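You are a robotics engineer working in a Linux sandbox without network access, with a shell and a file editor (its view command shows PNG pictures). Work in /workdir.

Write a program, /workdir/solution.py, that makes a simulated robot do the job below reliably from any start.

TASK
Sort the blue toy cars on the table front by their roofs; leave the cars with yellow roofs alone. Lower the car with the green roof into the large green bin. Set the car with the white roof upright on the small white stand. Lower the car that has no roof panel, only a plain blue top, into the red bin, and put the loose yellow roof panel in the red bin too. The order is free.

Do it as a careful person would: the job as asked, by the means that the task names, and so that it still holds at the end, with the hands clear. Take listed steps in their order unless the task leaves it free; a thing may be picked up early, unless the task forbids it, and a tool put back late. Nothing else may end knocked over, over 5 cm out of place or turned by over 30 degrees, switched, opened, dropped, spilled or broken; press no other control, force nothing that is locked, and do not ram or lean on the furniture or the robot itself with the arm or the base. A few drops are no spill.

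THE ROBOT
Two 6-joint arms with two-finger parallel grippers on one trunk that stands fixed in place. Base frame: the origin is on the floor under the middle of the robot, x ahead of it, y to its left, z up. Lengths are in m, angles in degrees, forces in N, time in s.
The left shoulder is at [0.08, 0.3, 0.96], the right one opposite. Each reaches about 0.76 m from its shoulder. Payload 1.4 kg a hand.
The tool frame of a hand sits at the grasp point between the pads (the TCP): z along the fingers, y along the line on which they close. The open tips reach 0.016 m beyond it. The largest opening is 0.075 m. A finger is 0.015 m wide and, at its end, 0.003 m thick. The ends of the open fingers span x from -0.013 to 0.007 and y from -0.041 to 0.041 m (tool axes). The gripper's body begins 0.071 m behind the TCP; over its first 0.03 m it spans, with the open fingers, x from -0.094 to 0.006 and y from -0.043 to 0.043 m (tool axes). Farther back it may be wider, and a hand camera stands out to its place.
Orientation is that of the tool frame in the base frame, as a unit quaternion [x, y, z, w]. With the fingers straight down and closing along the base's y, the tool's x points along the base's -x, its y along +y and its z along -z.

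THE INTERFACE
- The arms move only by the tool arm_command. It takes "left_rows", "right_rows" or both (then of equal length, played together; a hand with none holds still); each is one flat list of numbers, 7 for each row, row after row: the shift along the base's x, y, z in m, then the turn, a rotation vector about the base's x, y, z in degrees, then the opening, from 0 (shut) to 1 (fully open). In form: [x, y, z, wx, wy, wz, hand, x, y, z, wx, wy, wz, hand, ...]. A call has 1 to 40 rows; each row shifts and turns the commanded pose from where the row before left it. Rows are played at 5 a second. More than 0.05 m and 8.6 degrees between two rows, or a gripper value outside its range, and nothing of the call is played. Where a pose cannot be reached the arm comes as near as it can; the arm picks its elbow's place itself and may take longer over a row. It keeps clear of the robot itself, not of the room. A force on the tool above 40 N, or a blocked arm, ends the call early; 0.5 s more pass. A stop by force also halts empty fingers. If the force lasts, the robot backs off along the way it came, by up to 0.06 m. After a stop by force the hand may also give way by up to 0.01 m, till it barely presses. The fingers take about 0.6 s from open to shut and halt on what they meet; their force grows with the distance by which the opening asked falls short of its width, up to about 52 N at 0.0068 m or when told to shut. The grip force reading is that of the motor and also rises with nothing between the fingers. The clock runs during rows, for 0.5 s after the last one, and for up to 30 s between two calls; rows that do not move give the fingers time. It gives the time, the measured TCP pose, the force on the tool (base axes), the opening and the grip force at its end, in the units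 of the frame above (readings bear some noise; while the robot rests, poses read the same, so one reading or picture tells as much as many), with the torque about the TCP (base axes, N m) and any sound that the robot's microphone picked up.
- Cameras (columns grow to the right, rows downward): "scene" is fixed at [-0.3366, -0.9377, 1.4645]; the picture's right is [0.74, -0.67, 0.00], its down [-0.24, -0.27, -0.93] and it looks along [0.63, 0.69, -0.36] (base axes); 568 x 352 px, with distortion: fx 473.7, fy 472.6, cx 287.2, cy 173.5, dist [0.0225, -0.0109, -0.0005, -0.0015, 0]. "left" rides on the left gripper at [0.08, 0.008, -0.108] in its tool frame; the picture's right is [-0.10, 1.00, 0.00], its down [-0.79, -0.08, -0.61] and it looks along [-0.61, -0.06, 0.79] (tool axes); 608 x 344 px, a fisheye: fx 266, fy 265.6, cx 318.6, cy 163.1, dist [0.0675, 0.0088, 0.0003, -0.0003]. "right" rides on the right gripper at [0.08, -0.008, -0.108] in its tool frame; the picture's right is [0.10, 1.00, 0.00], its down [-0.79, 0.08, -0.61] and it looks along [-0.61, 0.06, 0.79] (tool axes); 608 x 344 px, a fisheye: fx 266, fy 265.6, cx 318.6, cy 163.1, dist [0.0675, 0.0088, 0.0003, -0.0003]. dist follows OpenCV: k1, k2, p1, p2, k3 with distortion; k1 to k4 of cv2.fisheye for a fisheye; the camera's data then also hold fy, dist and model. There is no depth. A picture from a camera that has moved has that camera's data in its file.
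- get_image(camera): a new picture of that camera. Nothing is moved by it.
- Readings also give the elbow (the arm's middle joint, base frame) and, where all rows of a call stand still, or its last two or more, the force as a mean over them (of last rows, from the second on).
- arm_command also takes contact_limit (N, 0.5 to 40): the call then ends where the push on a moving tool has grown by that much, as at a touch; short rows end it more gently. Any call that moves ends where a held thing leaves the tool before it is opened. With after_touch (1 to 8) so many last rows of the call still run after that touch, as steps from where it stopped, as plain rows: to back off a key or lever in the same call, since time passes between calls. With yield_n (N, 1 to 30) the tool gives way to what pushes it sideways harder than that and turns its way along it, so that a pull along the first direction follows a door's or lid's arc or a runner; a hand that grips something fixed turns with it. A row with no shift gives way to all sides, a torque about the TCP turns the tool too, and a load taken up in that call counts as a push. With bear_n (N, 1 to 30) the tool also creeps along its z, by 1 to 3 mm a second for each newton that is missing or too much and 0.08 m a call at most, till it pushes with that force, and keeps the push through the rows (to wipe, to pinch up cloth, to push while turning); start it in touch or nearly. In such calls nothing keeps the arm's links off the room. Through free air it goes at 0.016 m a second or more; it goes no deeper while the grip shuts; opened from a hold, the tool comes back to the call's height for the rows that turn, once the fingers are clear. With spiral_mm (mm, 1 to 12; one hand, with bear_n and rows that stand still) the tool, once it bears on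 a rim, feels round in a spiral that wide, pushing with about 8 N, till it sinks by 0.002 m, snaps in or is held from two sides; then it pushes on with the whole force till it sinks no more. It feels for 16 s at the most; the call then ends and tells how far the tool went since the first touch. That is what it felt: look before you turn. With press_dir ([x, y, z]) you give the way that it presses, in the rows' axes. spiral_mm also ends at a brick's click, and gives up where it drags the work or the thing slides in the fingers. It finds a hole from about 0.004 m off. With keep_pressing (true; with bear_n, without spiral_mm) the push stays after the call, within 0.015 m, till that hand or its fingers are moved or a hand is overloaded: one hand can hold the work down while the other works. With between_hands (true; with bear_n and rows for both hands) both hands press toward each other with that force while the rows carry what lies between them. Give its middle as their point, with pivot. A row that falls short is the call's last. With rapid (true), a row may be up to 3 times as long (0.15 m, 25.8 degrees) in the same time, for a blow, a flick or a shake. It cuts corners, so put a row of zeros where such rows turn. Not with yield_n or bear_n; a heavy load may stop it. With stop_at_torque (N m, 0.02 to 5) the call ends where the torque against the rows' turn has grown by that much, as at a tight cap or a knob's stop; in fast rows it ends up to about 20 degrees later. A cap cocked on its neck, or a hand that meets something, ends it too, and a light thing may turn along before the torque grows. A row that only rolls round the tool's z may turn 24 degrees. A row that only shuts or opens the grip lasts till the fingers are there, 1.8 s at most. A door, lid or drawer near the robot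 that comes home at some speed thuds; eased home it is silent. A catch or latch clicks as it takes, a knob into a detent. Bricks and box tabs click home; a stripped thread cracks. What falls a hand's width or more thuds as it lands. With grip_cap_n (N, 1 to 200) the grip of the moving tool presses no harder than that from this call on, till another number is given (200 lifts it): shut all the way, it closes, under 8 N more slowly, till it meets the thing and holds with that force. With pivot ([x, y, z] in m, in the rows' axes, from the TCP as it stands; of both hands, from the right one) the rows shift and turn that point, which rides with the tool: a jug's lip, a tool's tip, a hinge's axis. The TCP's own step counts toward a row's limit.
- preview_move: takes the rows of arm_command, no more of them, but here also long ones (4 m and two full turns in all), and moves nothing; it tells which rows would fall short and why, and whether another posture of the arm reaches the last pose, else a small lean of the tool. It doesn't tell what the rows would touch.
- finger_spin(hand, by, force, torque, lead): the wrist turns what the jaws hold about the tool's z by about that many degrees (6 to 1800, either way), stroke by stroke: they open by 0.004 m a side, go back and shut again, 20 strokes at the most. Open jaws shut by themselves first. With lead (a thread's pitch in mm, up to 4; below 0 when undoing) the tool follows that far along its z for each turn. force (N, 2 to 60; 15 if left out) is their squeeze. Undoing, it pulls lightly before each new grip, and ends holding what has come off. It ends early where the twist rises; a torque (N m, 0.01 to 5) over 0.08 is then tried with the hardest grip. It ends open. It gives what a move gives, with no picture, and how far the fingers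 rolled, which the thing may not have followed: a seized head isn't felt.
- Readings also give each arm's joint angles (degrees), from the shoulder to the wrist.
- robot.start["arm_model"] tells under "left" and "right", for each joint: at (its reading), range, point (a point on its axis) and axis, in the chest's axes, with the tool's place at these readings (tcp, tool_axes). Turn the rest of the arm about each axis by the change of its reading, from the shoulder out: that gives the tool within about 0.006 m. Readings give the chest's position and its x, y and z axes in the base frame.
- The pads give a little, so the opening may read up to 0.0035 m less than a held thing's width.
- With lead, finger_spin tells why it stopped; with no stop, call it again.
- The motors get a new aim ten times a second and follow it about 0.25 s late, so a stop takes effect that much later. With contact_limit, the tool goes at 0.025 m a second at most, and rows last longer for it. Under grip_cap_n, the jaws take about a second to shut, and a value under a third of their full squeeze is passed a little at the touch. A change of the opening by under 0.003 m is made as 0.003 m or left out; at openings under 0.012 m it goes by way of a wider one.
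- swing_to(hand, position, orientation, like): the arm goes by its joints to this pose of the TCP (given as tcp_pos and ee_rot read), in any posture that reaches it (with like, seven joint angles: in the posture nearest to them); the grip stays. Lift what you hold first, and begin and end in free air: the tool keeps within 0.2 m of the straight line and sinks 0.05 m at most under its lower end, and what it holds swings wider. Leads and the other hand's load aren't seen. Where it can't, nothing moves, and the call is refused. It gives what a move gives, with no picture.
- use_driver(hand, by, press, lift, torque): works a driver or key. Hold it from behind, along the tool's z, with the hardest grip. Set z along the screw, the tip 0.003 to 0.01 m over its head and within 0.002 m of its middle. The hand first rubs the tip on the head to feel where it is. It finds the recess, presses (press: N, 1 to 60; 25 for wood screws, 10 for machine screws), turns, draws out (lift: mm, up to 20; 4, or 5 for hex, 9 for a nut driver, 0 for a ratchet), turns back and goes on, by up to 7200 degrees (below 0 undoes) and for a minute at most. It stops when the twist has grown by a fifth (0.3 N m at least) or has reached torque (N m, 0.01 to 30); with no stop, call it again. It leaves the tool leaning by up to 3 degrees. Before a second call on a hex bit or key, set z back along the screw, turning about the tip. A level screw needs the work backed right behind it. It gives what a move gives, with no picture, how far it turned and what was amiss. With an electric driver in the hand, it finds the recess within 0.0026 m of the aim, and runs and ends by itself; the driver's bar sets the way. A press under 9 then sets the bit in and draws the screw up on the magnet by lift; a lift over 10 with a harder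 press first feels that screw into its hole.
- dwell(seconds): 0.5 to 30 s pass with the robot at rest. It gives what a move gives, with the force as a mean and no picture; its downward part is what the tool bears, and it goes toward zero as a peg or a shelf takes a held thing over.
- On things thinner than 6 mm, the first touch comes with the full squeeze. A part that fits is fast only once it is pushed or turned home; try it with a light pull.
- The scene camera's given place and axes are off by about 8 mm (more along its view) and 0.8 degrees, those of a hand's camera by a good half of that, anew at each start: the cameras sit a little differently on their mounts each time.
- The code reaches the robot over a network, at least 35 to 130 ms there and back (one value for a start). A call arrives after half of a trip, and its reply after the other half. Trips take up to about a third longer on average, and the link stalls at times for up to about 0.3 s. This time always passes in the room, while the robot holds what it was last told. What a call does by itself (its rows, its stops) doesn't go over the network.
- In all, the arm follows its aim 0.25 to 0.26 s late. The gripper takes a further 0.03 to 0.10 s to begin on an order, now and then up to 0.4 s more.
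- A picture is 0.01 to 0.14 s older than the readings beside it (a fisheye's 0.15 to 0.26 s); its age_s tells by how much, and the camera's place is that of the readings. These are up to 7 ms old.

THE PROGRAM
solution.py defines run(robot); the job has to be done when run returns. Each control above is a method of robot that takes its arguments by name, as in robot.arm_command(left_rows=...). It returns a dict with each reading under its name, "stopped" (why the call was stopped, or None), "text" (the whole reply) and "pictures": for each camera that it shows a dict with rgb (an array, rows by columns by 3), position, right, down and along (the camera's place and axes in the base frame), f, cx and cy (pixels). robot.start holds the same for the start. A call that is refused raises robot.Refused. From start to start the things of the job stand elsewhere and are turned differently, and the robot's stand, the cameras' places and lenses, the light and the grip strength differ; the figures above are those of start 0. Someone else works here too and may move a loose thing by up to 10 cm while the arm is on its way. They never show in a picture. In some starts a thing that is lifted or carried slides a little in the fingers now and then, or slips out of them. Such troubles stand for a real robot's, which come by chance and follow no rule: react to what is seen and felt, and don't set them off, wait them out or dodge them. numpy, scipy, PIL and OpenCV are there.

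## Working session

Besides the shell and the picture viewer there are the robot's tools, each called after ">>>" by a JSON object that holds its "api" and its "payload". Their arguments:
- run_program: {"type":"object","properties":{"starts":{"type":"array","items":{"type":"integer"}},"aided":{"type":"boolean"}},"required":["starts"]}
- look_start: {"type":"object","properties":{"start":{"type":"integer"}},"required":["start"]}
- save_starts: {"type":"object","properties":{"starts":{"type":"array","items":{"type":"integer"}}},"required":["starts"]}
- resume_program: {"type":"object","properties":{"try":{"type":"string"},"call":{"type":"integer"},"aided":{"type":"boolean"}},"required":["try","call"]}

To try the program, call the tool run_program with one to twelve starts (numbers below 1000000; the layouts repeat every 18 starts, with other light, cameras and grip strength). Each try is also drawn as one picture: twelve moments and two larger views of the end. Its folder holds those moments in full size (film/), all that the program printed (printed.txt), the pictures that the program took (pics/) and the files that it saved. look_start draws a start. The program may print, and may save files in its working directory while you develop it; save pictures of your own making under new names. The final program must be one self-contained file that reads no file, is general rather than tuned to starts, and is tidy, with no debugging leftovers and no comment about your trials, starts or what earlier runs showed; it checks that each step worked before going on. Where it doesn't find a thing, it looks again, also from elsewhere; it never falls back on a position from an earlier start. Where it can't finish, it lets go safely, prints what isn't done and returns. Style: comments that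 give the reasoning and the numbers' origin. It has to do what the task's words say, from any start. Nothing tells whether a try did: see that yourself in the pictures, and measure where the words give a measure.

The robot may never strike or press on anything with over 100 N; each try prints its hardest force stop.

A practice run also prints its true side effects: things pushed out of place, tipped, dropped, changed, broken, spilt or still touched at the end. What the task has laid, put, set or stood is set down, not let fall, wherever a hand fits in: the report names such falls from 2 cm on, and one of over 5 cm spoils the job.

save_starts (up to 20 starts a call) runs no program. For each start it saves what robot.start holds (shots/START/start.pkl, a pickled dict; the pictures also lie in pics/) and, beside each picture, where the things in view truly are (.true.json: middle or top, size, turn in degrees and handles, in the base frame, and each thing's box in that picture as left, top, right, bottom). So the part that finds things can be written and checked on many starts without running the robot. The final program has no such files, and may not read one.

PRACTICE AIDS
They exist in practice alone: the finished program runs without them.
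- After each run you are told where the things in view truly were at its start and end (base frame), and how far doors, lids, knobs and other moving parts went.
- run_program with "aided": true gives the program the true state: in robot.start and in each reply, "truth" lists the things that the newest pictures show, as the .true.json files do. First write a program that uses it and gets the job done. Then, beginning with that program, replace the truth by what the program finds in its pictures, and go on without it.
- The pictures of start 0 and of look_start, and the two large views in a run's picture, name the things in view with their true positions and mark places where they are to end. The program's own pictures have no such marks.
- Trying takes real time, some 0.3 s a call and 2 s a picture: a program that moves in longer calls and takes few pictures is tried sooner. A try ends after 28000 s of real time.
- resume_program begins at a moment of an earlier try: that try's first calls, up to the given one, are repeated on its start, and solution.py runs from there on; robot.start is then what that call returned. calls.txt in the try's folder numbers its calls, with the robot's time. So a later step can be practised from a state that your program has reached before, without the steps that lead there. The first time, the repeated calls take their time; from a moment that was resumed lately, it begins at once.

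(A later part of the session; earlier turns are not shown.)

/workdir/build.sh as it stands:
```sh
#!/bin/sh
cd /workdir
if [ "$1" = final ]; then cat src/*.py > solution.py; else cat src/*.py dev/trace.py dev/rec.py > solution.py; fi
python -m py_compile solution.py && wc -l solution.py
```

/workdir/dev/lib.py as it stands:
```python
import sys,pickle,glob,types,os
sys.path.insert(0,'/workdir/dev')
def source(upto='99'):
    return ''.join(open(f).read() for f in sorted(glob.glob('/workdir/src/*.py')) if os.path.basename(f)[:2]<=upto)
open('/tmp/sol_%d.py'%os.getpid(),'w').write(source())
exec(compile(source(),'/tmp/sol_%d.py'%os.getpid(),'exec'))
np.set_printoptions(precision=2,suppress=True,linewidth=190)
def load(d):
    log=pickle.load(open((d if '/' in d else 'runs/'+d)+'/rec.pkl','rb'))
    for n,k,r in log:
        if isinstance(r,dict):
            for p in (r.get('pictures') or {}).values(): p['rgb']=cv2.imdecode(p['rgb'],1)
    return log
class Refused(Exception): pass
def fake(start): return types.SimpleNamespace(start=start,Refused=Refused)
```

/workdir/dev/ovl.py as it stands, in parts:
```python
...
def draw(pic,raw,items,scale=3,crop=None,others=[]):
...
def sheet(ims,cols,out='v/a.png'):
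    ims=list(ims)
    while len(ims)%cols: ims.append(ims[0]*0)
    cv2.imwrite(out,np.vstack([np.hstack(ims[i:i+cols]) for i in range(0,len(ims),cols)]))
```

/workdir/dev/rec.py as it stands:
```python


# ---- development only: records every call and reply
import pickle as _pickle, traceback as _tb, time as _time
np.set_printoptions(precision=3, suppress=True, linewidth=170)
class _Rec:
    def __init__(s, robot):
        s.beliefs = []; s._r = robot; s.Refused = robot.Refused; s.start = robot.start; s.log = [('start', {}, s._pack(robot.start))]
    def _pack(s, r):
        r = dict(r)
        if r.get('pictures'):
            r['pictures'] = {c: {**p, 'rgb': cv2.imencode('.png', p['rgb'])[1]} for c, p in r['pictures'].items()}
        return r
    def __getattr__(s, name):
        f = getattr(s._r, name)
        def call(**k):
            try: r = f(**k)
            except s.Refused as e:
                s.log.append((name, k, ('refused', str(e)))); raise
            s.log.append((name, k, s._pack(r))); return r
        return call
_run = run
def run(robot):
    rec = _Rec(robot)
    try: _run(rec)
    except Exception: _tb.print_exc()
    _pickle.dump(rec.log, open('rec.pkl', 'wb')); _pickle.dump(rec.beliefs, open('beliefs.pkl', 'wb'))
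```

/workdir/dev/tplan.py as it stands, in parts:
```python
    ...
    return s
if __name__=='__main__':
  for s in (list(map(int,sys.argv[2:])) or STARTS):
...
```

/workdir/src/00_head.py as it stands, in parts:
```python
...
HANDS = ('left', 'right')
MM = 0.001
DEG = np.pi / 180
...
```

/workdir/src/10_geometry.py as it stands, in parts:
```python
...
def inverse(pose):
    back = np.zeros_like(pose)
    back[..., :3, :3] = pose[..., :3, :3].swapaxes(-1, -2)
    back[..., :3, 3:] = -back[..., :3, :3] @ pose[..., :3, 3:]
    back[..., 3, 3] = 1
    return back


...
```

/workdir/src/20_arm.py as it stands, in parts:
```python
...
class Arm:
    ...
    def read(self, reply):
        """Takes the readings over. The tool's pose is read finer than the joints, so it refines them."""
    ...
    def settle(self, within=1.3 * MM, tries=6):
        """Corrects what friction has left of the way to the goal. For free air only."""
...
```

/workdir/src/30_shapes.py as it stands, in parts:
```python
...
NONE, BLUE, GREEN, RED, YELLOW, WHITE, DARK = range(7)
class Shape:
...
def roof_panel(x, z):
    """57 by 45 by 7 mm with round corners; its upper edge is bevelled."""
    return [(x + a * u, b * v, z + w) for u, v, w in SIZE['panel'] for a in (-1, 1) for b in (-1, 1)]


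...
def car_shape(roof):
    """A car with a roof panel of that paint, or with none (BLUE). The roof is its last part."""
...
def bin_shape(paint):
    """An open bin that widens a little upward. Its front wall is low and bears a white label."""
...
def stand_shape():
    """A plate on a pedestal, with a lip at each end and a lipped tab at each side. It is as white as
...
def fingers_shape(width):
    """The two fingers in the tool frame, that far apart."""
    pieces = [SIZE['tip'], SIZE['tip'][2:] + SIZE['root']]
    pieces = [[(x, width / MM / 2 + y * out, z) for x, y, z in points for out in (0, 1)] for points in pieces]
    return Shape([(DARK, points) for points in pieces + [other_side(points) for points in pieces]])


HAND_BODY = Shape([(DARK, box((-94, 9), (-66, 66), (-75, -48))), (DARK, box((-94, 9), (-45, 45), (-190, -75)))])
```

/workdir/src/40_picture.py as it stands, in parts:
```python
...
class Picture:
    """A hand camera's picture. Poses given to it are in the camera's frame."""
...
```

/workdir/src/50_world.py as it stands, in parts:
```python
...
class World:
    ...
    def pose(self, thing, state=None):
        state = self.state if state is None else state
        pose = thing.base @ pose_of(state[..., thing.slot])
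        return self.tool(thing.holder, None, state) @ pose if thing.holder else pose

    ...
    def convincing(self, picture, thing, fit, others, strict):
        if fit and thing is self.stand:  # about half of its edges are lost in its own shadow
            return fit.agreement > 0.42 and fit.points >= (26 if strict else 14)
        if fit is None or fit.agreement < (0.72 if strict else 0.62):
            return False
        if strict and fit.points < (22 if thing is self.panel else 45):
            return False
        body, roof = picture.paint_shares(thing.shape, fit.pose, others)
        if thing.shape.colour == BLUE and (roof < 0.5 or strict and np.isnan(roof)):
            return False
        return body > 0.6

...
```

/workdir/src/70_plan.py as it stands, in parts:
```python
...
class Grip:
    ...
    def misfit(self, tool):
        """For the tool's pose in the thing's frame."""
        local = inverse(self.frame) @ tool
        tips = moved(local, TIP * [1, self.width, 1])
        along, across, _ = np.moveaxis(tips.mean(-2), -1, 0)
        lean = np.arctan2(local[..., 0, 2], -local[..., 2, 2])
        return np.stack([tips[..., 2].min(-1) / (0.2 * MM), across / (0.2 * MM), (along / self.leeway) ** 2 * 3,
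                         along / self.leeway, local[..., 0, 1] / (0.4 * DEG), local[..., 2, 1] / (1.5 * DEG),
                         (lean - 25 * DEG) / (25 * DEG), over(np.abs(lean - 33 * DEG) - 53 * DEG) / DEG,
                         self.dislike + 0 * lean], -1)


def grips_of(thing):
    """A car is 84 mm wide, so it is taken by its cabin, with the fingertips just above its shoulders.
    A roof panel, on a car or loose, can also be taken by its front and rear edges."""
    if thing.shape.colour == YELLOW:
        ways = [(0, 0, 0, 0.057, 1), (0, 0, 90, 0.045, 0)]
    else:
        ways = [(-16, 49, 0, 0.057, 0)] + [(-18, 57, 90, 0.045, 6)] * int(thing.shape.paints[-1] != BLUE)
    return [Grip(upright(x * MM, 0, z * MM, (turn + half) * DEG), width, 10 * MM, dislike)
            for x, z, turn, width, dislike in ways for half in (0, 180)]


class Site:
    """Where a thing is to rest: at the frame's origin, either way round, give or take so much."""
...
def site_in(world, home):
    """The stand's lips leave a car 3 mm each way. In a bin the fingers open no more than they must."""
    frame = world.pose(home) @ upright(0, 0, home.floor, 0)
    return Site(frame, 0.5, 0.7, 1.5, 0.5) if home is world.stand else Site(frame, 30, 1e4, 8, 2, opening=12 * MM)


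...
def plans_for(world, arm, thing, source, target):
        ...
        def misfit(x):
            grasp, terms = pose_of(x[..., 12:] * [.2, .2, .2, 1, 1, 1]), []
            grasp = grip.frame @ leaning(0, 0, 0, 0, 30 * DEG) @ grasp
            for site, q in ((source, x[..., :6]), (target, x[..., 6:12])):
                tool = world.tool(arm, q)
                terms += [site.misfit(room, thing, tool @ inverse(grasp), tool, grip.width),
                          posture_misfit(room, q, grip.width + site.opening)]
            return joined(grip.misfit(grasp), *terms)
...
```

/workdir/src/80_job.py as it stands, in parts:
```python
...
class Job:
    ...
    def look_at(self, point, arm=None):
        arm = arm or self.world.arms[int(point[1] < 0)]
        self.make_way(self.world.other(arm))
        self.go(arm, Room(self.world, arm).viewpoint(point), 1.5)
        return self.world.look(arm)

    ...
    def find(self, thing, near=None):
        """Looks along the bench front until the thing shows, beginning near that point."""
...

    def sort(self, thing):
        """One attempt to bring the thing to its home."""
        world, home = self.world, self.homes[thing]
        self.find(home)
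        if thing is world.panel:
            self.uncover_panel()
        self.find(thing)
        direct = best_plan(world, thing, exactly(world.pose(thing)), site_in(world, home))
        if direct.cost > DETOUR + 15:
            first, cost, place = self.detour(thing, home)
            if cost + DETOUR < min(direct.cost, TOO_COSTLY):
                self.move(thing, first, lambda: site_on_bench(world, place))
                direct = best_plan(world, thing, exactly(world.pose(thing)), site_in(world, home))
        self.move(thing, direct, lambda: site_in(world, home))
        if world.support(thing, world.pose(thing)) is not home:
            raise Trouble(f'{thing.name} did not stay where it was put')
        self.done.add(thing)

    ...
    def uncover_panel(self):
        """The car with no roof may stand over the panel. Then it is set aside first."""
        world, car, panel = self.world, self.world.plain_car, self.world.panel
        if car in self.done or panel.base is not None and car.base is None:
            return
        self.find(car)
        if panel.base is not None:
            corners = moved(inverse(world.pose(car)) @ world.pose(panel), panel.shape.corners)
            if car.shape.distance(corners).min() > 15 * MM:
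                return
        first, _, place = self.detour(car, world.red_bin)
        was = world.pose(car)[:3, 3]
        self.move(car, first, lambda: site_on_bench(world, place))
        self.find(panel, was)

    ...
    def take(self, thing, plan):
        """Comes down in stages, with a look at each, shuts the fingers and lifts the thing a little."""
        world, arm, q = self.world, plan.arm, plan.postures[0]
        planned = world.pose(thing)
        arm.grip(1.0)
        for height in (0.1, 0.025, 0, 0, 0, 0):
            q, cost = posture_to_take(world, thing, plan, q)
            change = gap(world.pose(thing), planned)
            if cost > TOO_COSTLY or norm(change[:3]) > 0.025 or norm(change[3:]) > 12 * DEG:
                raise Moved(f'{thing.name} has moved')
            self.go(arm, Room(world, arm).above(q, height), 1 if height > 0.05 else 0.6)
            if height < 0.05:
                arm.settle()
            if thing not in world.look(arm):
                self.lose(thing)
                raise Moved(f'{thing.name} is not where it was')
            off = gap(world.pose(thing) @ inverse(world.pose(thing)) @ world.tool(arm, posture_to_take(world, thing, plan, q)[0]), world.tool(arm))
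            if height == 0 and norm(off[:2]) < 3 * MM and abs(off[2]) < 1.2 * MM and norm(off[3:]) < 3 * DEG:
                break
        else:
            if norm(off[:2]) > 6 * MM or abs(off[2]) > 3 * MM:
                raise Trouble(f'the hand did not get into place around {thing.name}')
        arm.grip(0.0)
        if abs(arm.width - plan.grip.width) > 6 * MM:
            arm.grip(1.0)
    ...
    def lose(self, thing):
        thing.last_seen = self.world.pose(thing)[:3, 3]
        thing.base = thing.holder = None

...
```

```bash
cd /workdir; head -75 runs/012_start0/trace.txt; tail -22 runs/012_start0/trace.txt
cat > dev/bel.py <<'EOF'
import sys; sys.path.insert(0,'/workdir/dev')
from lib import *
from ovl import *
SH=dict(gbin=bin_shape(GREEN),rbin=bin_shape(RED),green=car_shape(GREEN),white=car_shape(WHITE),plain=car_shape(BLUE),panel=Shape([(YELLOW,roof_panel(0,0))],YELLOW),stand=stand_shape())
def rundir(d): return glob.glob('/workdir/runs/'+d+'*')[0]
def beliefs(d): d=rundir(d); return load(d),pickle.load(open(d+'/beliefs.pkl','rb'))
if __name__=='__main__':
    # bel.py cols scale run:idx,idx   (negative scale: no overlay)
    cols=int(sys.argv[1]); sc=float(sys.argv[2]); ims=[]
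    for a in sys.argv[3:]:
        d,idx=a.split(':'); log,B=beliefs(d)
        for i in map(int,idx.split(',')):
            n,hand,things,cam,tools,seen,widths=B[i]; data=log[n][2]['pictures'][hand]; pic=Picture(data); back=inverse(cam)
            items=[(SH[k],back@P) for k,(P,h) in things.items()]+[(fingers_shape(max(w,2e-4)),back@T) for w,T in zip(widths,tools)]
            im=draw(pic,data['rgb'],items if sc>0 else [],abs(sc),others=[(HAND_BODY,back@T) for T in tools])
            cv2.putText(im,'%s #%d %s %s'%(d,i,hand[0],' '.join(seen)),(5,im.shape[0]-8),0,0.55,(0,255,255),2); ims.append(im)
    sheet(ims,cols)
EOF
```

```text
  look#0 call 4 l tcp [0.267 0.376 1.127] w 75.0 rbin plain
  look#1 call 6 l tcp [0.308 0.233 1.141] w 75.0 rbin plain green
  look#2 call 8 l tcp [0.315 0.045 1.117] w 75.0 plain green stand
  look#3 call 10 l tcp [0.485 0.073 1.067] w 75.0 green stand gbin
  look#4 call 13 r tcp [ 0.264 -0.374  1.119] w 75.0 gbin green plain white
  look#5 call 15 r tcp [ 0.303 -0.242  1.144] w 75.0 gbin white green plain stand
  look#6 call 17 r tcp [ 0.319 -0.045  1.118] w 75.0 gbin rbin green plain stand
  look#7 call 19 r tcp [ 0.478 -0.07   1.07 ] w 75.0 gbin rbin plain stand
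plan green right cost 5 width 57 lean 7  -> 
  look#8 call 22 l tcp [0.348 0.008 1.07 ] w 75.0 gbin plain green stand
TAKE green
  look#9 call 25 r tcp [ 0.485 -0.102  1.022] w 75.0 gbin green rbin plain stand panel
  look#10 call 27 r tcp [ 0.484 -0.101  0.942] w 75.0 green rbin plain panel
  look#11 call 32 r tcp [ 0.485 -0.1    0.917] w 75.0 green rbin plain panel
  look#12 call 35 r tcp [ 0.484 -0.101  0.944] w 55.4 green rbin plain panel
SET_DOWN green
  look#13 call 37 r tcp [ 0.497 -0.238  1.067] w 55.4 gbin green stand
  look#14 call 38 l tcp [0.348 0.007 1.071] w 75.0 gbin plain stand green panel
  look#15 call 41 r tcp [ 0.504 -0.262  0.958] w 55.4 gbin green white stand
  look#16 call 42 l tcp [0.348 0.006 1.071] w 75.0 gbin plain stand green panel
  look#17 call 45 r tcp [ 0.504 -0.262  0.932] w 55.4 gbin green stand
  look#18 call 48 r tcp [ 0.503 -0.262  0.969] w 67.5 gbin green white stand plain
plan plain left cost 5 width 57 lean 38 bench -> 
plan plain left cost 1 width 57 lean 42  -> bench
TAKE plain
  look#19 call 52 l tcp [0.505 0.1   1.016] w 75.0 rbin plain gbin stand
  look#20 call 55 l tcp [0.508 0.101 0.941] w 75.0 rbin plain gbin stand panel
  look#21 call 57 l tcp [0.509 0.101 0.916] w 75.0 rbin plain gbin stand panel
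TROUBLE the fingers missed the car with no roof panel
plan plain left cost 5 width 57 lean 27 bench -> 
plan plain left cost 1 width 57 lean 35  -> bench
TAKE plain
  look#22 call 62 l tcp [0.51  0.101 1.011] w 74.8 rbin plain gbin stand
  look#23 call 65 l tcp [0.51  0.101 0.941] w 74.8 rbin plain gbin stand panel
  look#24 call 70 l tcp [0.51  0.099 0.915] w 74.8 rbin plain gbin stand panel
TROUBLE the fingers missed the car with no roof panel
plan plain left cost 5 width 57 lean 28 bench -> 
plan plain left cost 1 width 57 lean 40  -> bench
TAKE plain
  look#25 call 75 l tcp [0.509 0.1   1.014] w 74.8 rbin plain gbin stand
  look#26 call 80 l tcp [0.508 0.101 0.941] w 74.8 rbin plain gbin stand panel
  look#27 call 83 l tcp [0.508 0.1   0.917] w 74.8 rbin plain gbin stand panel
  look#28 call 85 l tcp [0.508 0.1   0.917] w 74.8 rbin plain gbin stand panel
  look#29 call 87 l tcp [0.508 0.1   0.917] w 74.8 rbin plain gbin stand panel
TROUBLE the fingers missed the car with no roof panel
plan plain left cost 8 width 57 lean 36 bench -> 
plan plain left cost 1 width 57 lean 44  -> bench
TAKE plain
  look#30 call 92 l tcp [0.505 0.102 1.012] w 74.8 rbin plain gbin stand
  look#31 call 94 l tcp [0.506 0.101 0.942] w 74.8 rbin plain gbin stand panel
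  look#32 call 98 l tcp [0.507 0.103 0.915] w 74.8 rbin gbin stand
TROUBLE the car with no roof panel is not where it was
  look#33 call 101 r tcp [ 0.383 -0.415  1.007] w 67.5 white green stand
  look#34 call 103 r tcp [ 0.365 -0.328  1.028] w 67.5 gbin white green panel plain
plan plain left cost 6 width 57 lean 15  -> 
  look#35 call 105 r tcp [0.317 0.027 1.086] w 67.5 rbin plain stand panel
TAKE plain
  look#36 call 108 l tcp [0.516 0.094 1.021] w 74.8 rbin plain gbin stand
  look#37 call 110 l tcp [0.514 0.096 0.941] w 74.8 rbin plain gbin stand panel
  look#38 call 118 l tcp [0.516 0.096 0.919] w 74.8 rbin plain gbin stand panel
  look#39 call 122 l tcp [0.515 0.096 0.916] w 74.8 rbin plain gbin stand panel
  look#40 call 124 l tcp [0.514 0.097 0.916] w 74.8 rbin plain gbin stand panel
TROUBLE the fingers missed the car with no roof panel
plan plain left cost 6 width 57 lean 30  -> 
  look#41 call 129 r tcp [0.303 0.038 1.111] w 67.5 rbin plain stand panel
TAKE plain
  look#42 call 132 l tcp [0.506 0.101 1.015] w 74.8 rbin plain gbin stand
  look#43 call 137 l tcp [0.508 0.099 0.941] w 74.8 rbin plain gbin stand panel
  look#44 call 145 l tcp [0.507 0.099 0.917] w 74.8 rbin plain gbin stand panel
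TROUBLE the fingers missed the car with no roof panel
plan plain left cost 6 width 57 lean 24  -> 
  look#45 call 150 r tcp [0.29  0.055 1.078] w 67.5 rbin plain
TAKE plain
  look#46 call 153 l tcp [0.513 0.093 1.018] w 74.5 rbin plain gbin stand
  look#47 call 159 l tcp [0.514 0.093 0.941] w 74.5 rbin plain gbin stand panel
  look#53 call 181 l tcp [0.591 0.18  1.057] w 74.8 rbin gbin stand
TAKE white
  look#54 call 184 r tcp [ 0.461 -0.427  1.01 ] w 74.5 gbin
TROUBLE the car with the white roof is not where it was
  look#55 call 187 r tcp [ 0.382 -0.418  1.009] w 74.5 green stand white
plan white right cost 5 width 57 lean 67  -> 
  look#56 call 190 l tcp [0.59  0.183 1.063] w 74.8 rbin gbin stand
TAKE white
  look#57 call 193 r tcp [ 0.462 -0.427  1.009] w 74.5 gbin
TROUBLE the car with the white roof is not where it was
  look#58 call 196 r tcp [ 0.38  -0.418  1.01 ] w 74.5 green stand white
plan white right cost 5 width 57 lean 67  -> 
  look#59 call 199 l tcp [0.589 0.182 1.063] w 74.8 rbin gbin stand
TAKE white
  look#60 call 202 r tcp [ 0.461 -0.427  1.011] w 74.5 gbin
TROUBLE the car with the white roof is not where it was
  look#61 call 205 r tcp [ 0.38  -0.418  1.008] w 74.5 green white
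plan white right cost 5 width 57 lean 67  -> 
  look#62 call 208 l tcp [0.588 0.181 1.062] w 74.8 rbin gbin stand
TAKE white
  look#63 call 211 r tcp [ 0.46  -0.427  1.01 ] w 74.5 gbin
TROUBLE the car with the white roof is not where it was
```

```bash
cd /workdir; python dev/bel.py 3 1 012:9,11,12,13,14,15,18,20,21,32,53,54; python - <<'EOF'
import sys; sys.path.insert(0,'dev')
from bel import *
log,B=beliefs('012')
for i,(n,k,r) in enumerate(log):
    if n=='arm_command' and i>0:
        for h in HANDS:
            if h+'_rows' in k and k[h+'_rows'][-1]==0 and abs(np.array(k[h+'_rows'])).max()<1e-9: print(i,h,r[h+'_gripper_width'],r[h+'_gripper_force'],np.array(r[h+'_tcp_pos'])-[x for x in log[:i] if x[0]=='arm_command'][-1][2][h+'_tcp_pos'],r[h+'_wrist_force'])
print(log[11][2]['text']); print(log[45][2]['truth'][:3])
EOF
```

```text
33 right 0.0554 51.7 [-0. -0. -0.] [0.7, -0.3, -1.0]
58 left 0.0507 51.8 [ 0.  0. -0.] [-2.0, 0.0, 1.3]
71 left 0.0507 52.0 [0. 0. 0.] [-0.6, 0.2, 0.8]
88 left 0.0507 52.0 [ 0.  0. -0.] [-0.9, 0.7, 1.6]
125 left 0.0508 51.7 [-0.  0.  0.] [0.8, -0.1, 0.4]
146 left 0.0505 51.9 [0. 0. 0.] [0.8, -0.1, 1.9]
162 left 0.0507 51.9 [ 0.  0. -0.] [0.0, -1.1, 1.7]
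177 left 0.0507 52.0 [ 0. -0. -0.] [-1.2, 0.9, 0.8]
time: 19.3
left_tcp_pos: [0.2713, 0.3006, 1.1276]
left_ee_rot: [0.0, 0.967, 0.002, 0.253]
left_wrist_force: [1.7, -0.1, 2.5]
left_wrist_torque: [-0.01, -0.11, -0.02]
left_gripper_width: 0.075
left_gripper_force: 0.0
left_joint angles: [0.1, -20.0, 0.0, 87.1, 83.6, 90.3, 0.0]
left_elbow: [-0.01, 0.3, 1.2081]
right_tcp_pos: [0.2707, -0.2996, 1.1276]
right_ee_rot: [0.0, 0.967, 0.002, 0.254]
right_wrist_force: [-1.1, -0.3, -2.9]
right_wrist_torque: [0.01, 0.05, 0.05]
right_gripper_width: 0.075
right_gripper_force: 0.0
right_joint angles: [-0.2, -20.2, 0.0, 87.2, 83.6, 89.7, -0.1]
right_elbow: [-0.011, -0.3, 1.208]
left joints allow a turn about the tool's z of: [130.0, -130.0]
chest position: [0.0001, -0.0002, 0.9601]
chest axes: [[1.0, 0.0, 0.0], [0.0, 1.0, 0.0], [0.0, 0.0, 1.0]]
[{'name': 'toy car', 'centre': [0.501, -0.254, 0.898], 'size': [0.084, 0.164, 0.054], 'yaw': -97.0, 'tilt': 10, 'foot_top_z': [0.856, 0.94]}, {'name': 'good parts bin', 'centre': [0.505, -0.25, 0.912], 'size': [0.15, 0.235, 0.125], 'yaw': -90.0, 'tilt': 0, 'foot_top_z': [0.85, 0.975], 'handles': [[0.39, -0.25, 0.915]]}, {'name': 'toy car', 'centre': [0.475, -0.42, 0.885], 'size': [0.084, 0.164, 0.054], 'yaw': -90.0, 'tilt': 0, 'foot_top_z': [0.857, 0.912]}]
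```

View /workdir/v/a.png

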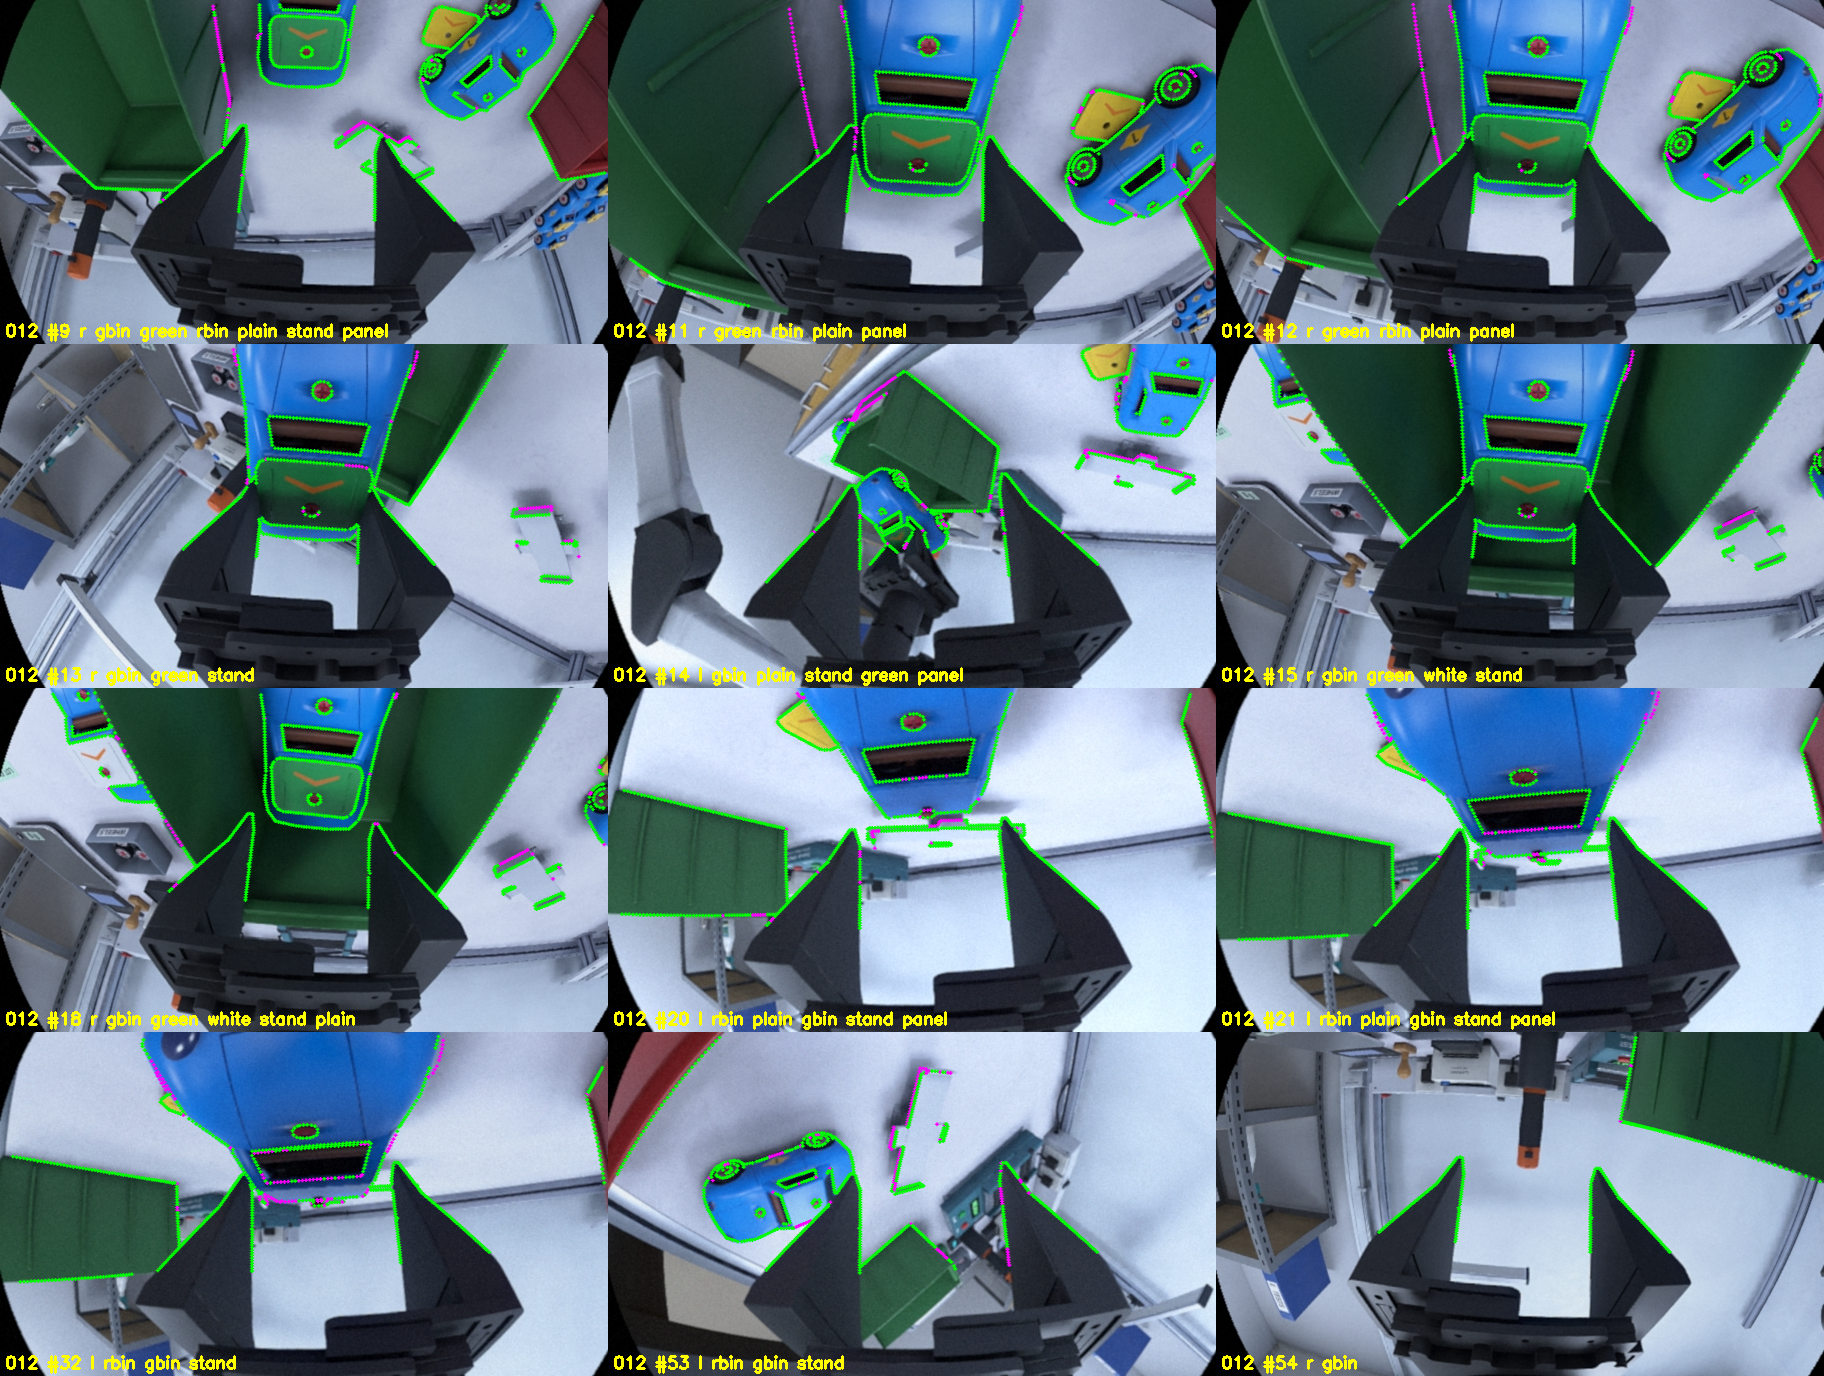

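```bash
cd /workdir; python - <<'EOF'
p='/workdir/src/70_plan.py'; s=open(p).read()
s=s.replace('''        ways = [(0, 0, 0, 0.057, 1), (0, 0, 90, 0.045, 0)]
    else:
        ways = [(-16, 49, 0, 0.057, 0)] + [(-18, 57, 90, 0.045, 6)] * int(thing.shape.paints[-1] != BLUE)
''','''        ways = [(0, 0, 0, 0.057, 1), (0, 0, 90, 0.045, 0)]
    elif thing.shape.paints[-1] == BLUE:
        ways = [(-14, 49, 0, 0.052, 0)]
    else:
        ways = [(-16, 49, 0, 0.057, 0), (-18, 57, 90, 0.045, 6)]
''')
s=s.replace("Site(frame, 30, 1e4, 8, 2,","Site(frame, 30, 1e4, 3.5, 2,")
s=s.replace("(lean - 25 * DEG) / (25 * DEG)","(lean - 20 * DEG) / (18 * DEG)")
open(p,'w').write(s)
p='/workdir/src/50_world.py'; s=open(p).read()
s=s.replace("(0.72 if strict else 0.62)","(0.72 if strict else 0.55)")
s=s.replace("(roof < 0.5 or strict and np.isnan(roof))","strict and not roof > 0.5")
open(p,'w').write(s)
p='/workdir/src/80_job.py'; s=open(p).read()
s=s.replace("for height in (0.1, 0.025, 0, 0, 0, 0):","for height in (0.05, 0, 0, 0, 0):")
s=s.replace('''1 if height > 0.05 else 0.6)
            if height < 0.05:
                arm.settle()
''','''1 if height else 0.5)
            arm.settle(2.5 * MM if height else 1.2 * MM)
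''')
s=s.replace("world.pose(thing) @ inverse(world.pose(thing)) @ world.tool","world.tool")
s=s.replace('''        self.find(thing)
        direct''','''        self.inspect(thing)
        direct''')
s=s.replace('''        self.find(car)
''','''        self.inspect(car)
''')
s=s.replace('''    def sort(self''','''    def inspect(self, thing):
        """A close look, so that the plan rests on where the thing is now."""
        self.find(thing)
        point = self.world.pose(thing)[:3, 3]
        if thing not in self.look_at(point):
            self.lose(thing)
            self.find(thing, point)

    def sort(self''')
open(p,'w').write(s)
EOF
./build.sh
```

```text
1555 solution.py
```

>>> {"api": "run_program", "payload": {"starts": [0,14], "aided": true}}

```text
start 0: the program ran to its end; ended at 302 s after 213 calls; force stops 0; side effects: car is still touched; car/roof is still touched; picture: runs/013_start0/film.png
truly, at the start (base frame, m): toy car middle [0.475, -0.095, 0.885], turned -90.0 degrees; good parts bin middle [0.505, -0.25, 0.912], turned -90.0 degrees; toy car middle [0.475, -0.42, 0.885], turned -90.0 degrees; car stand top [0.687, 0.042, 0.888], turned -35.0 degrees; toy car middle [0.508, 0.109, 0.885], turned -114.0 degrees; reject bin middle [0.487, 0.335, 0.912], turned -81.0 degrees; car roof middle [0.492, 0.057, 0.853], turned -91.0 degrees; front left wheel middle [0.426, -0.457, 0.867], turned to 0.0 degrees (shut 0.0, open 360.0); car roof middle [0.492, -0.42, 0.911], turned -90.0 degrees; front left wheel middle [0.448, 0.096, 0.867], turned to 40.8 degrees (shut 0.0, open 360.0); rear left wheel middle [0.526, -0.457, 0.867], turned to 0.0 degrees (shut 0.0, open 360.0); front left wheel middle [0.473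, 0.575, 0.878], turned to 0.1 degrees (shut 0.0, open 360.0); rear left wheel middle [0.539, 0.054, 0.867], turned to 12.1 degrees (shut 0.0, open 360.0); car roof middle [0.532, 0.611, 0.933], turned -90.0 degrees; toy car middle [0.519, 0.612, 0.904], turned -90.0 degrees; rear left wheel middle [0.572, 0.574, 0.894], turned to 0.1 degrees (shut 0.0, open 360.0)
truly, at the end (base frame, m): toy car middle [0.503, -0.245, 0.889], turned -84.0 degrees; good parts bin middle [0.505, -0.25, 0.912], turned -90.0 degrees; toy car middle [0.688, 0.042, 0.947], turned -36.0 degrees; toy car middle [0.498, 0.33, 0.889], turned -84.0 degrees; reject bin middle [0.487, 0.335, 0.912], turned -81.0 degrees; car roof middle [0.696, 0.055, 0.975], turned -36.0 degrees; bonnet screw middle [0.668, 0.015, 0.953], turned -36.0 degrees; front right wheel middle [0.63, 0.025, 0.924], turned to 0.4 degrees (shut 0.0, open 360.0); front left wheel middle [0.69, -0.019, 0.927], turned to -0.1 degrees (shut 0.0, open 360.0); rear right wheel middle [0.689, 0.105, 0.931], turned to 0.8 degrees (shut 0.0, open 360.0); rear left wheel middle [0.553, 0.299, 0.871], turned to 6.9 degrees (shut 0.0, open 360.0); front left wheel middle [0.453, 0.289, 0.871], turned to 47.3 degrees (shut 0.0, open 360.0); car roof middle [0.521, -0.243, 0.915], turned -84.0 degrees; first test roller middle [0.822, -0.265, 0.894], turned to 0.0 degrees (shut 0.0, open 360.0); stop button middle [0.719, -0.295, 0.887], slid to -0.0 (shut 0.0, open 0.003); second test roller middle [0.85, -0.265, 0.894], turned to 0.0 degrees (shut 0.0, open 360.0)
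truly, parts that move: front left wheel turns from 0 (shut) to 360 (open) degrees: 0 at the start, -0.1 to 0 on the way, -0.1 at the end; front left wheel turns from 0 (shut) to 360 (open) degrees: 40.8 at the start, 40.8 to 40.8 on the way, 40.8 at the end; rear left wheel turns from 0 (shut) to 360 (open) degrees: 0 at the start, 0 to 0 on the way, -0 at the end; front left wheel turns from 0 (shut) to 360 (open) degrees: 0.1 at the start, 0.1 to 0.1 on the way, 0.1 at the end; rear left wheel turns from 0 (shut) to 360 (open) degrees: 12.1 at the start, 12.1 to 12.1 on the way, 12.1 at the end; rear left wheel turns from 0 (shut) to 360 (open) degrees: 0.1 at the start, 0.1 to 0.1 on the way, 0.1 at the end; front left wheel turns from 0 (shut) to 360 (open) degrees: 0 at the start, 0 to 0.1 on the way, 0.1 at the end; front right wheel turns from 0 (shut) to 360 (open) degrees: 0 at the start, 0 to 24.9 on the way, 0.4 at the end
the car with the white roof is not in the hand as it should be

start 14: the program ran to its end; ended at 63 s after 34 calls; force stops 0; side effects: none; picture: runs/013_start14/film.png
truly, at the start (base frame, m): toy car middle [0.525, -0.045, 0.885], turned -90.0 degrees; good parts bin middle [0.555, -0.2, 0.912], turned -90.0 degrees; toy car middle [0.525, -0.37, 0.885], turned -90.0 degrees; car stand top [0.737, 0.092, 0.888], turned -35.0 degrees; toy car middle [0.496, 0.145, 0.885], turned 141.0 degrees; reject bin middle [0.518, 0.412, 0.912], turned -7.0 degrees; car roof middle [0.538, 0.11, 0.853], turned -91.0 degrees; front right wheel middle [0.476, -0.333, 0.867], turned to 0.0 degrees (shut 0.0, open 360.0); front left wheel middle [0.476, -0.407, 0.867], turned to 0.0 degrees (shut 0.0, open 360.0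); front left wheel middle [0.498, 0.207, 0.867], turned to -75.1 degrees (shut 0.0, open 360.0); rear left wheel middle [0.436, 0.129, 0.867], turned to -78.0 degrees (shut 0.0, open 360.0); car roof middle [0.542, -0.37, 0.911], turned -90.0 degrees; roof screw middle [0.481, 0.127, 0.912], turned 141.0 degrees; front left wheel middle [0.476, -0.082, 0.867], turned to 0.0 degrees (shut 0.0, open 360.0); front right wheel middle [0.556, 0.161, 0.867], turned to -51.3 degrees (shut 0.0, open 360.0); rear right wheel middle [0.493, 0.083, 0.867], turned to -108.2 degrees (shut 0.0, open 360.0)
truly, at the end (base frame, m): toy car middle [0.535, -0.041, 0.885], turned -90.0 degrees; good parts bin middle [0.555, -0.2, 0.912], turned -90.0 degrees; toy car middle [0.525, -0.37, 0.885], turned -90.0 degrees; car stand top [0.737, 0.092, 0.888], turned -35.0 degrees; toy car middle [0.496, 0.145, 0.885], turned 141.0 degrees; reject bin middle [0.518, 0.412, 0.912], turned -7.0 degrees; car roof middle [0.538, 0.11, 0.853], turned -91.0 degrees; car roof middle [0.553, -0.04, 0.911], turned -90.0 degrees; roof screw middle [0.559, -0.04, 0.912], turned -90.0 degrees; bonnet screw middle [0.502, -0.041, 0.893], turned -90.0 degrees; rear right wheel middle [0.586, -0.004, 0.867], turned to -15.7 degrees (shut 0.0, open 360.0); front right wheel middle [0.486, -0.004, 0.867], turned to -6.4 degrees (shut 0.0, open 360.0); front left wheel middle [0.487, -0.078, 0.867], turned to -1.7 degrees (shut 0.0, open 360.0); rear right wheel middle [0.493, 0.083, 0.867], turned to -108.2 degrees (shut 0.0, open 360.0); roof screw middle [0.481, 0.127, 0.912], turned 141.0 degrees; rear left wheel middle [0.436, 0.129, 0.867], turned to -78.0 degrees (shut 0.0, open 360.0)
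truly, parts that move: front right wheel turns from 0 (shut) to 360 (open) degrees: 0 at the start, 0 to 0 on the way, 0 at the end; front left wheel turns from 0 (shut) to 360 (open) degrees: 0 at the start, 0 to 0 on the way, 0 at the end; front left wheel turns from 0 (shut) to 360 (open) degrees: -75.1 at the start, -75.1 to -75.1 on the way, -75.1 at the end; rear left wheel turns from 0 (shut) to 360 (open) degrees: -78 at the start, -78 to 0 on the way, -78 at the end; front left wheel turns from 0 (shut) to 360 (open) degrees: 0 at the start, 0 to 0 on the way, 0 at the end; front right wheel turns from 0 (shut) to 360 (open) degrees: -51.3 at the start, -51.3 to -51.3 on the way, -51.3 at the end; rear right wheel turns from 0 (shut) to 360 (open) degrees: -108.2 at the start, -108.2 to 0 on the way, 0 at the end; front right wheel turns from 0 (shut) to 360 (open) degrees: 0 at the start, 0 to 0 on the way, 0 at the end
the right arm was stopped: stopped in row 4 (right hand): the held thing left the tool; the commanded pose is now the measured one
```

```bash
cd /workdir; sed -n '9,200p' runs/013_start0/trace.txt; sed -n '9,200p' runs/013_start14/trace.txt; python - <<'EOF'
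import sys; sys.path.insert(0,'dev')
from bel import *
log,B=beliefs('013_start14')
for i,(n,k,r) in list(enumerate(log))[-7:]:
    print(i,n,len(k.get('right_rows',[]))//7,r.get('time'),r.get('right_tcp_pos'),r.get('right_gripper_width'),r.get('right_gripper_force'),r['stopped'],[(t['centre'],t['tilt']) for t in r.get('truth',[]) if t['name']=='toy car' and abs(t['centre'][1]+0.04)<0.03])
print(log[-2][2]['text'])
EOF
```

```text
  look#8 call 22 r tcp [ 0.388 -0.117  1.012] w 75.0 gbin green rbin plain stand
plan green right cost 8 width 57 lean 13  -> 
  look#9 call 25 l tcp [0.338 0.009 1.073] w 75.0 gbin plain green stand panel
TAKE green
  look#10 call 30 r tcp [ 0.482 -0.102  0.965] w 75.0 green rbin plain stand panel
  look#11 call 36 r tcp [ 0.481 -0.102  0.917] w 75.0 gbin green rbin plain panel
  look#12 call 39 r tcp [ 0.481 -0.103  0.943] w 55.9 green rbin plain panel
SET_DOWN green
  look#13 call 41 r tcp [ 0.502 -0.265  1.065] w 55.9 gbin green white rbin stand plain
  look#14 call 42 l tcp [0.339 0.007 1.073] w 75.0 gbin plain green stand panel
  look#15 call 50 r tcp [ 0.504 -0.257  0.951] w 55.9 gbin green white stand plain
  look#16 call 51 l tcp [0.339 0.007 1.073] w 75.0 gbin plain stand panel
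  look#17 call 54 r tcp [ 0.504 -0.257  0.926] w 55.9 gbin green plain
  look#18 call 57 r tcp [ 0.503 -0.255  0.96 ] w 67.8 gbin green white stand plain panel
  look#19 call 60 l tcp [0.424 0.144 1.01 ] w 75.0 rbin plain gbin stand panel
plan plain left cost 3 width 52 lean 28 bench -> 
plan plain left cost 1 width 52 lean 33  -> bench
TAKE plain
  look#20 call 63 l tcp [0.506 0.102 0.966] w 75.0 rbin plain gbin stand panel
  look#21 call 71 l tcp [0.506 0.099 0.915] w 75.0 rbin plain gbin stand panel
  look#22 call 76 l tcp [0.509 0.102 0.918] w 75.0 rbin plain gbin stand panel
  look#23 call 80 l tcp [0.507 0.099 0.916] w 75.0 rbin plain gbin stand panel
  look#24 call 83 l tcp [0.508 0.099 0.941] w 50.5 rbin plain gbin stand
SET_DOWN plain
  look#25 call 91 l tcp [ 0.481 -0.08   0.936] w 50.5 plain gbin stand panel
  look#26 call 94 l tcp [ 0.481 -0.076  0.916] w 50.5 gbin plain stand panel
  look#27 call 97 l tcp [ 0.48  -0.075  0.951] w 74.6 gbin plain stand panel
  look#28 call 99 l tcp [0.416 0.102 1.008] w 74.6 rbin gbin plain stand panel
plan panel left cost 1 width 45 lean 29  -> 
  look#29 call 102 r tcp [0.272 0.043 1.069] w 67.8 rbin plain panel
TAKE panel
  look#30 call 105 l tcp [0.489 0.059 0.917] w 74.6 stand plain panel
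  look#31 call 108 l tcp [0.487 0.057 0.869] w 74.6 stand plain panel
  look#32 call 116 l tcp [0.487 0.058 0.869] w 74.6 stand plain panel
  look#33 call 124 l tcp [0.487 0.058 0.869] w 74.6 stand plain panel
  look#34 call 132 l tcp [0.487 0.057 0.869] w 74.6 stand plain panel
  look#35 call 135 l tcp [0.482 0.066 0.875] w 43.8 stand plain panel
SET_DOWN panel
  look#36 call 137 l tcp [0.461 0.32  1.011] w 43.8 rbin panel stand plain
  look#37 call 138 r tcp [0.272 0.043 1.068] w 67.8 rbin plain
  look#38 call 141 l tcp [0.468 0.328 0.898] w 43.8 panel
  look#39 call 142 r tcp [0.272 0.043 1.067] w 67.8 rbin plain
  look#40 call 145 l tcp [0.465 0.326 0.873] w 43.8 rbin
  look#41 call 148 l tcp [0.463 0.326 0.908] w 55.9
  look#42 call 151 l tcp [0.406 0.325 1.021] w 55.9 rbin plain panel
  look#43 call 154 r tcp [ 0.399 -0.105  1.009] w 67.8 gbin plain green rbin stand
plan plain left cost 12 width 52 lean 33  -> 
  look#44 call 156 r tcp [ 0.211 -0.049  1.097] w 67.8 rbin plain stand
TAKE plain
  look#45 call 161 l tcp [ 0.479 -0.077  0.963] w 74.8 gbin plain stand
  look#46 call 164 l tcp [ 0.479 -0.077  0.917] w 74.8 gbin plain stand
  look#47 call 167 l tcp [ 0.483 -0.078  0.948] w 50.5 plain gbin stand
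SET_DOWN plain
  look#48 call 169 l tcp [0.502 0.331 1.071] w 50.5 plain rbin stand
  look#49 call 170 r tcp [ 0.211 -0.048  1.097] w 67.8 rbin stand plain
  look#50 call 173 l tcp [0.508 0.326 0.957] w 50.5 rbin plain stand
  look#51 call 174 r tcp [ 0.211 -0.048  1.097] w 67.8 rbin stand
  look#52 call 177 l tcp [0.509 0.329 0.93 ] w 50.5 rbin plain
  look#53 call 180 l tcp [0.506 0.328 0.963] w 62.4 rbin plain stand
  look#54 call 183 r tcp [ 0.39  -0.418  1.008] w 67.8 white green stand
plan white right cost 8 width 57 lean 67  -> 
  look#55 call 186 l tcp [0.593 0.182 1.061] w 62.4 rbin gbin stand
TAKE white
  look#56 call 189 r tcp [ 0.457 -0.427  0.961] w 74.8 gbin white
  look#57 call 193 r tcp [ 0.457 -0.429  0.909] w 74.8 white gbin
  look#58 call 199 r tcp [ 0.458 -0.429  0.911] w 74.8 white gbin
  look#59 call 202 r tcp [ 0.457 -0.429  0.936] w 55.4 white gbin
SET_DOWN white
  look#60 call 204 r tcp [0.677 0.03  0.989] w 55.4 white rbin
  look#61 call 205 l tcp [0.594 0.181 1.06 ] w 62.4 rbin white
  look#62 call 213 r tcp [0.679 0.029 0.975] w 55.4
TROUBLE the car with the white roof is not in the hand as it should be
  look#8 call 22 r tcp [ 0.422 -0.057  1.01 ] w 75.0 gbin green plain stand
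plan green right cost 8 width 57 lean 28  -> 
  look#9 call 25 l tcp [0.425 0.078 1.061] w 75.0 rbin gbin plain green
TAKE green
  look#10 call 29 r tcp [ 0.534 -0.046  0.964] w 75.0 gbin green plain stand panel
  look#11 call 31 r tcp [ 0.535 -0.043  0.918] w 75.0 gbin green plain stand panel
TROUBLE the right arm was stopped: stopped in row 4 (right hand): the held thing left the tool; the commanded pose is now the measured one
28 arm_command 1 55.2 [0.5369, -0.0452, 0.9648] 0.075 0.0 None [([0.525, -0.045, 0.885], 0)]
29 get_image 0 None None None None None [([0.525, -0.045, 0.885], 0)]
30 arm_command 8 58.0 [0.537, -0.043, 0.9183] 0.075 0.1 None [([0.525, -0.045, 0.885], 0)]
31 get_image 0 None None None None None [([0.525, -0.045, 0.885], 0)]
32 arm_command 4 60.0 [0.5363, -0.0434, 0.9177] 0.0557 57.6 None [([0.525, -0.044, 0.885], 0)]
33 arm_command 4 62.1 [0.5401, -0.0409, 0.949] 0.0 41.5 stopped in row 4 (right hand): the held thing left the tool; the commanded pose is now the measured one [([0.535, -0.041, 0.885], 0)]
34 swing_to 0 62.9 [0.5401, -0.041, 0.9489] 0.0 41.9 None [([0.535, -0.041, 0.885], 0)]
time: 62.1
left_tcp_pos: [0.4266, 0.073, 1.0586]
left_ee_rot: [-0.046, 0.91, -0.412, -0.012]
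left_wrist_force: [0.8, -0.7, 0.0]
left_wrist_torque: [0.0, -0.01, 0.02]
left_gripper_width: 0.075
left_gripper_force: 0.1
left_joint angles: [13.6, 29.7, 0.0, 63.2, 70.7, 43.4, 26.5]
left_elbow: [0.2071, 0.2639, 1.189]
right_tcp_pos: [0.5401, -0.0409, 0.949]
right_ee_rot: [-0.018, 0.968, 0.016, 0.249]
right_wrist_force: [4.8, 3.0, 1.8]
right_wrist_torque: [-0.07, 0.03, -0.04]
right_gripper_width: 0.0
right_gripper_force: 41.5
right_joint angles: [30.0, 52.2, 0.0, 37.7, 63.5, 101.9, 25.1]
right_elbow: [0.2581, -0.1851, 1.1219]
right joints allow a turn about the tool's z of: [90.0, -140.0]
chest position: [0.0002, -0.0001, 0.96]
chest axes: [[1.0, 0.0, 0.0], [0.0, 1.0, 0.0], [0.0, 0.0, 1.0]]
stopped in row 4 (right hand): the held thing left the tool; the commanded pose is now the measured one
```

```bash
cd /workdir; python dev/bel.py 3 1 013_start0:31,35,38,40,41,42,55,56,58,59,61,62
```

```text
(no output)
```

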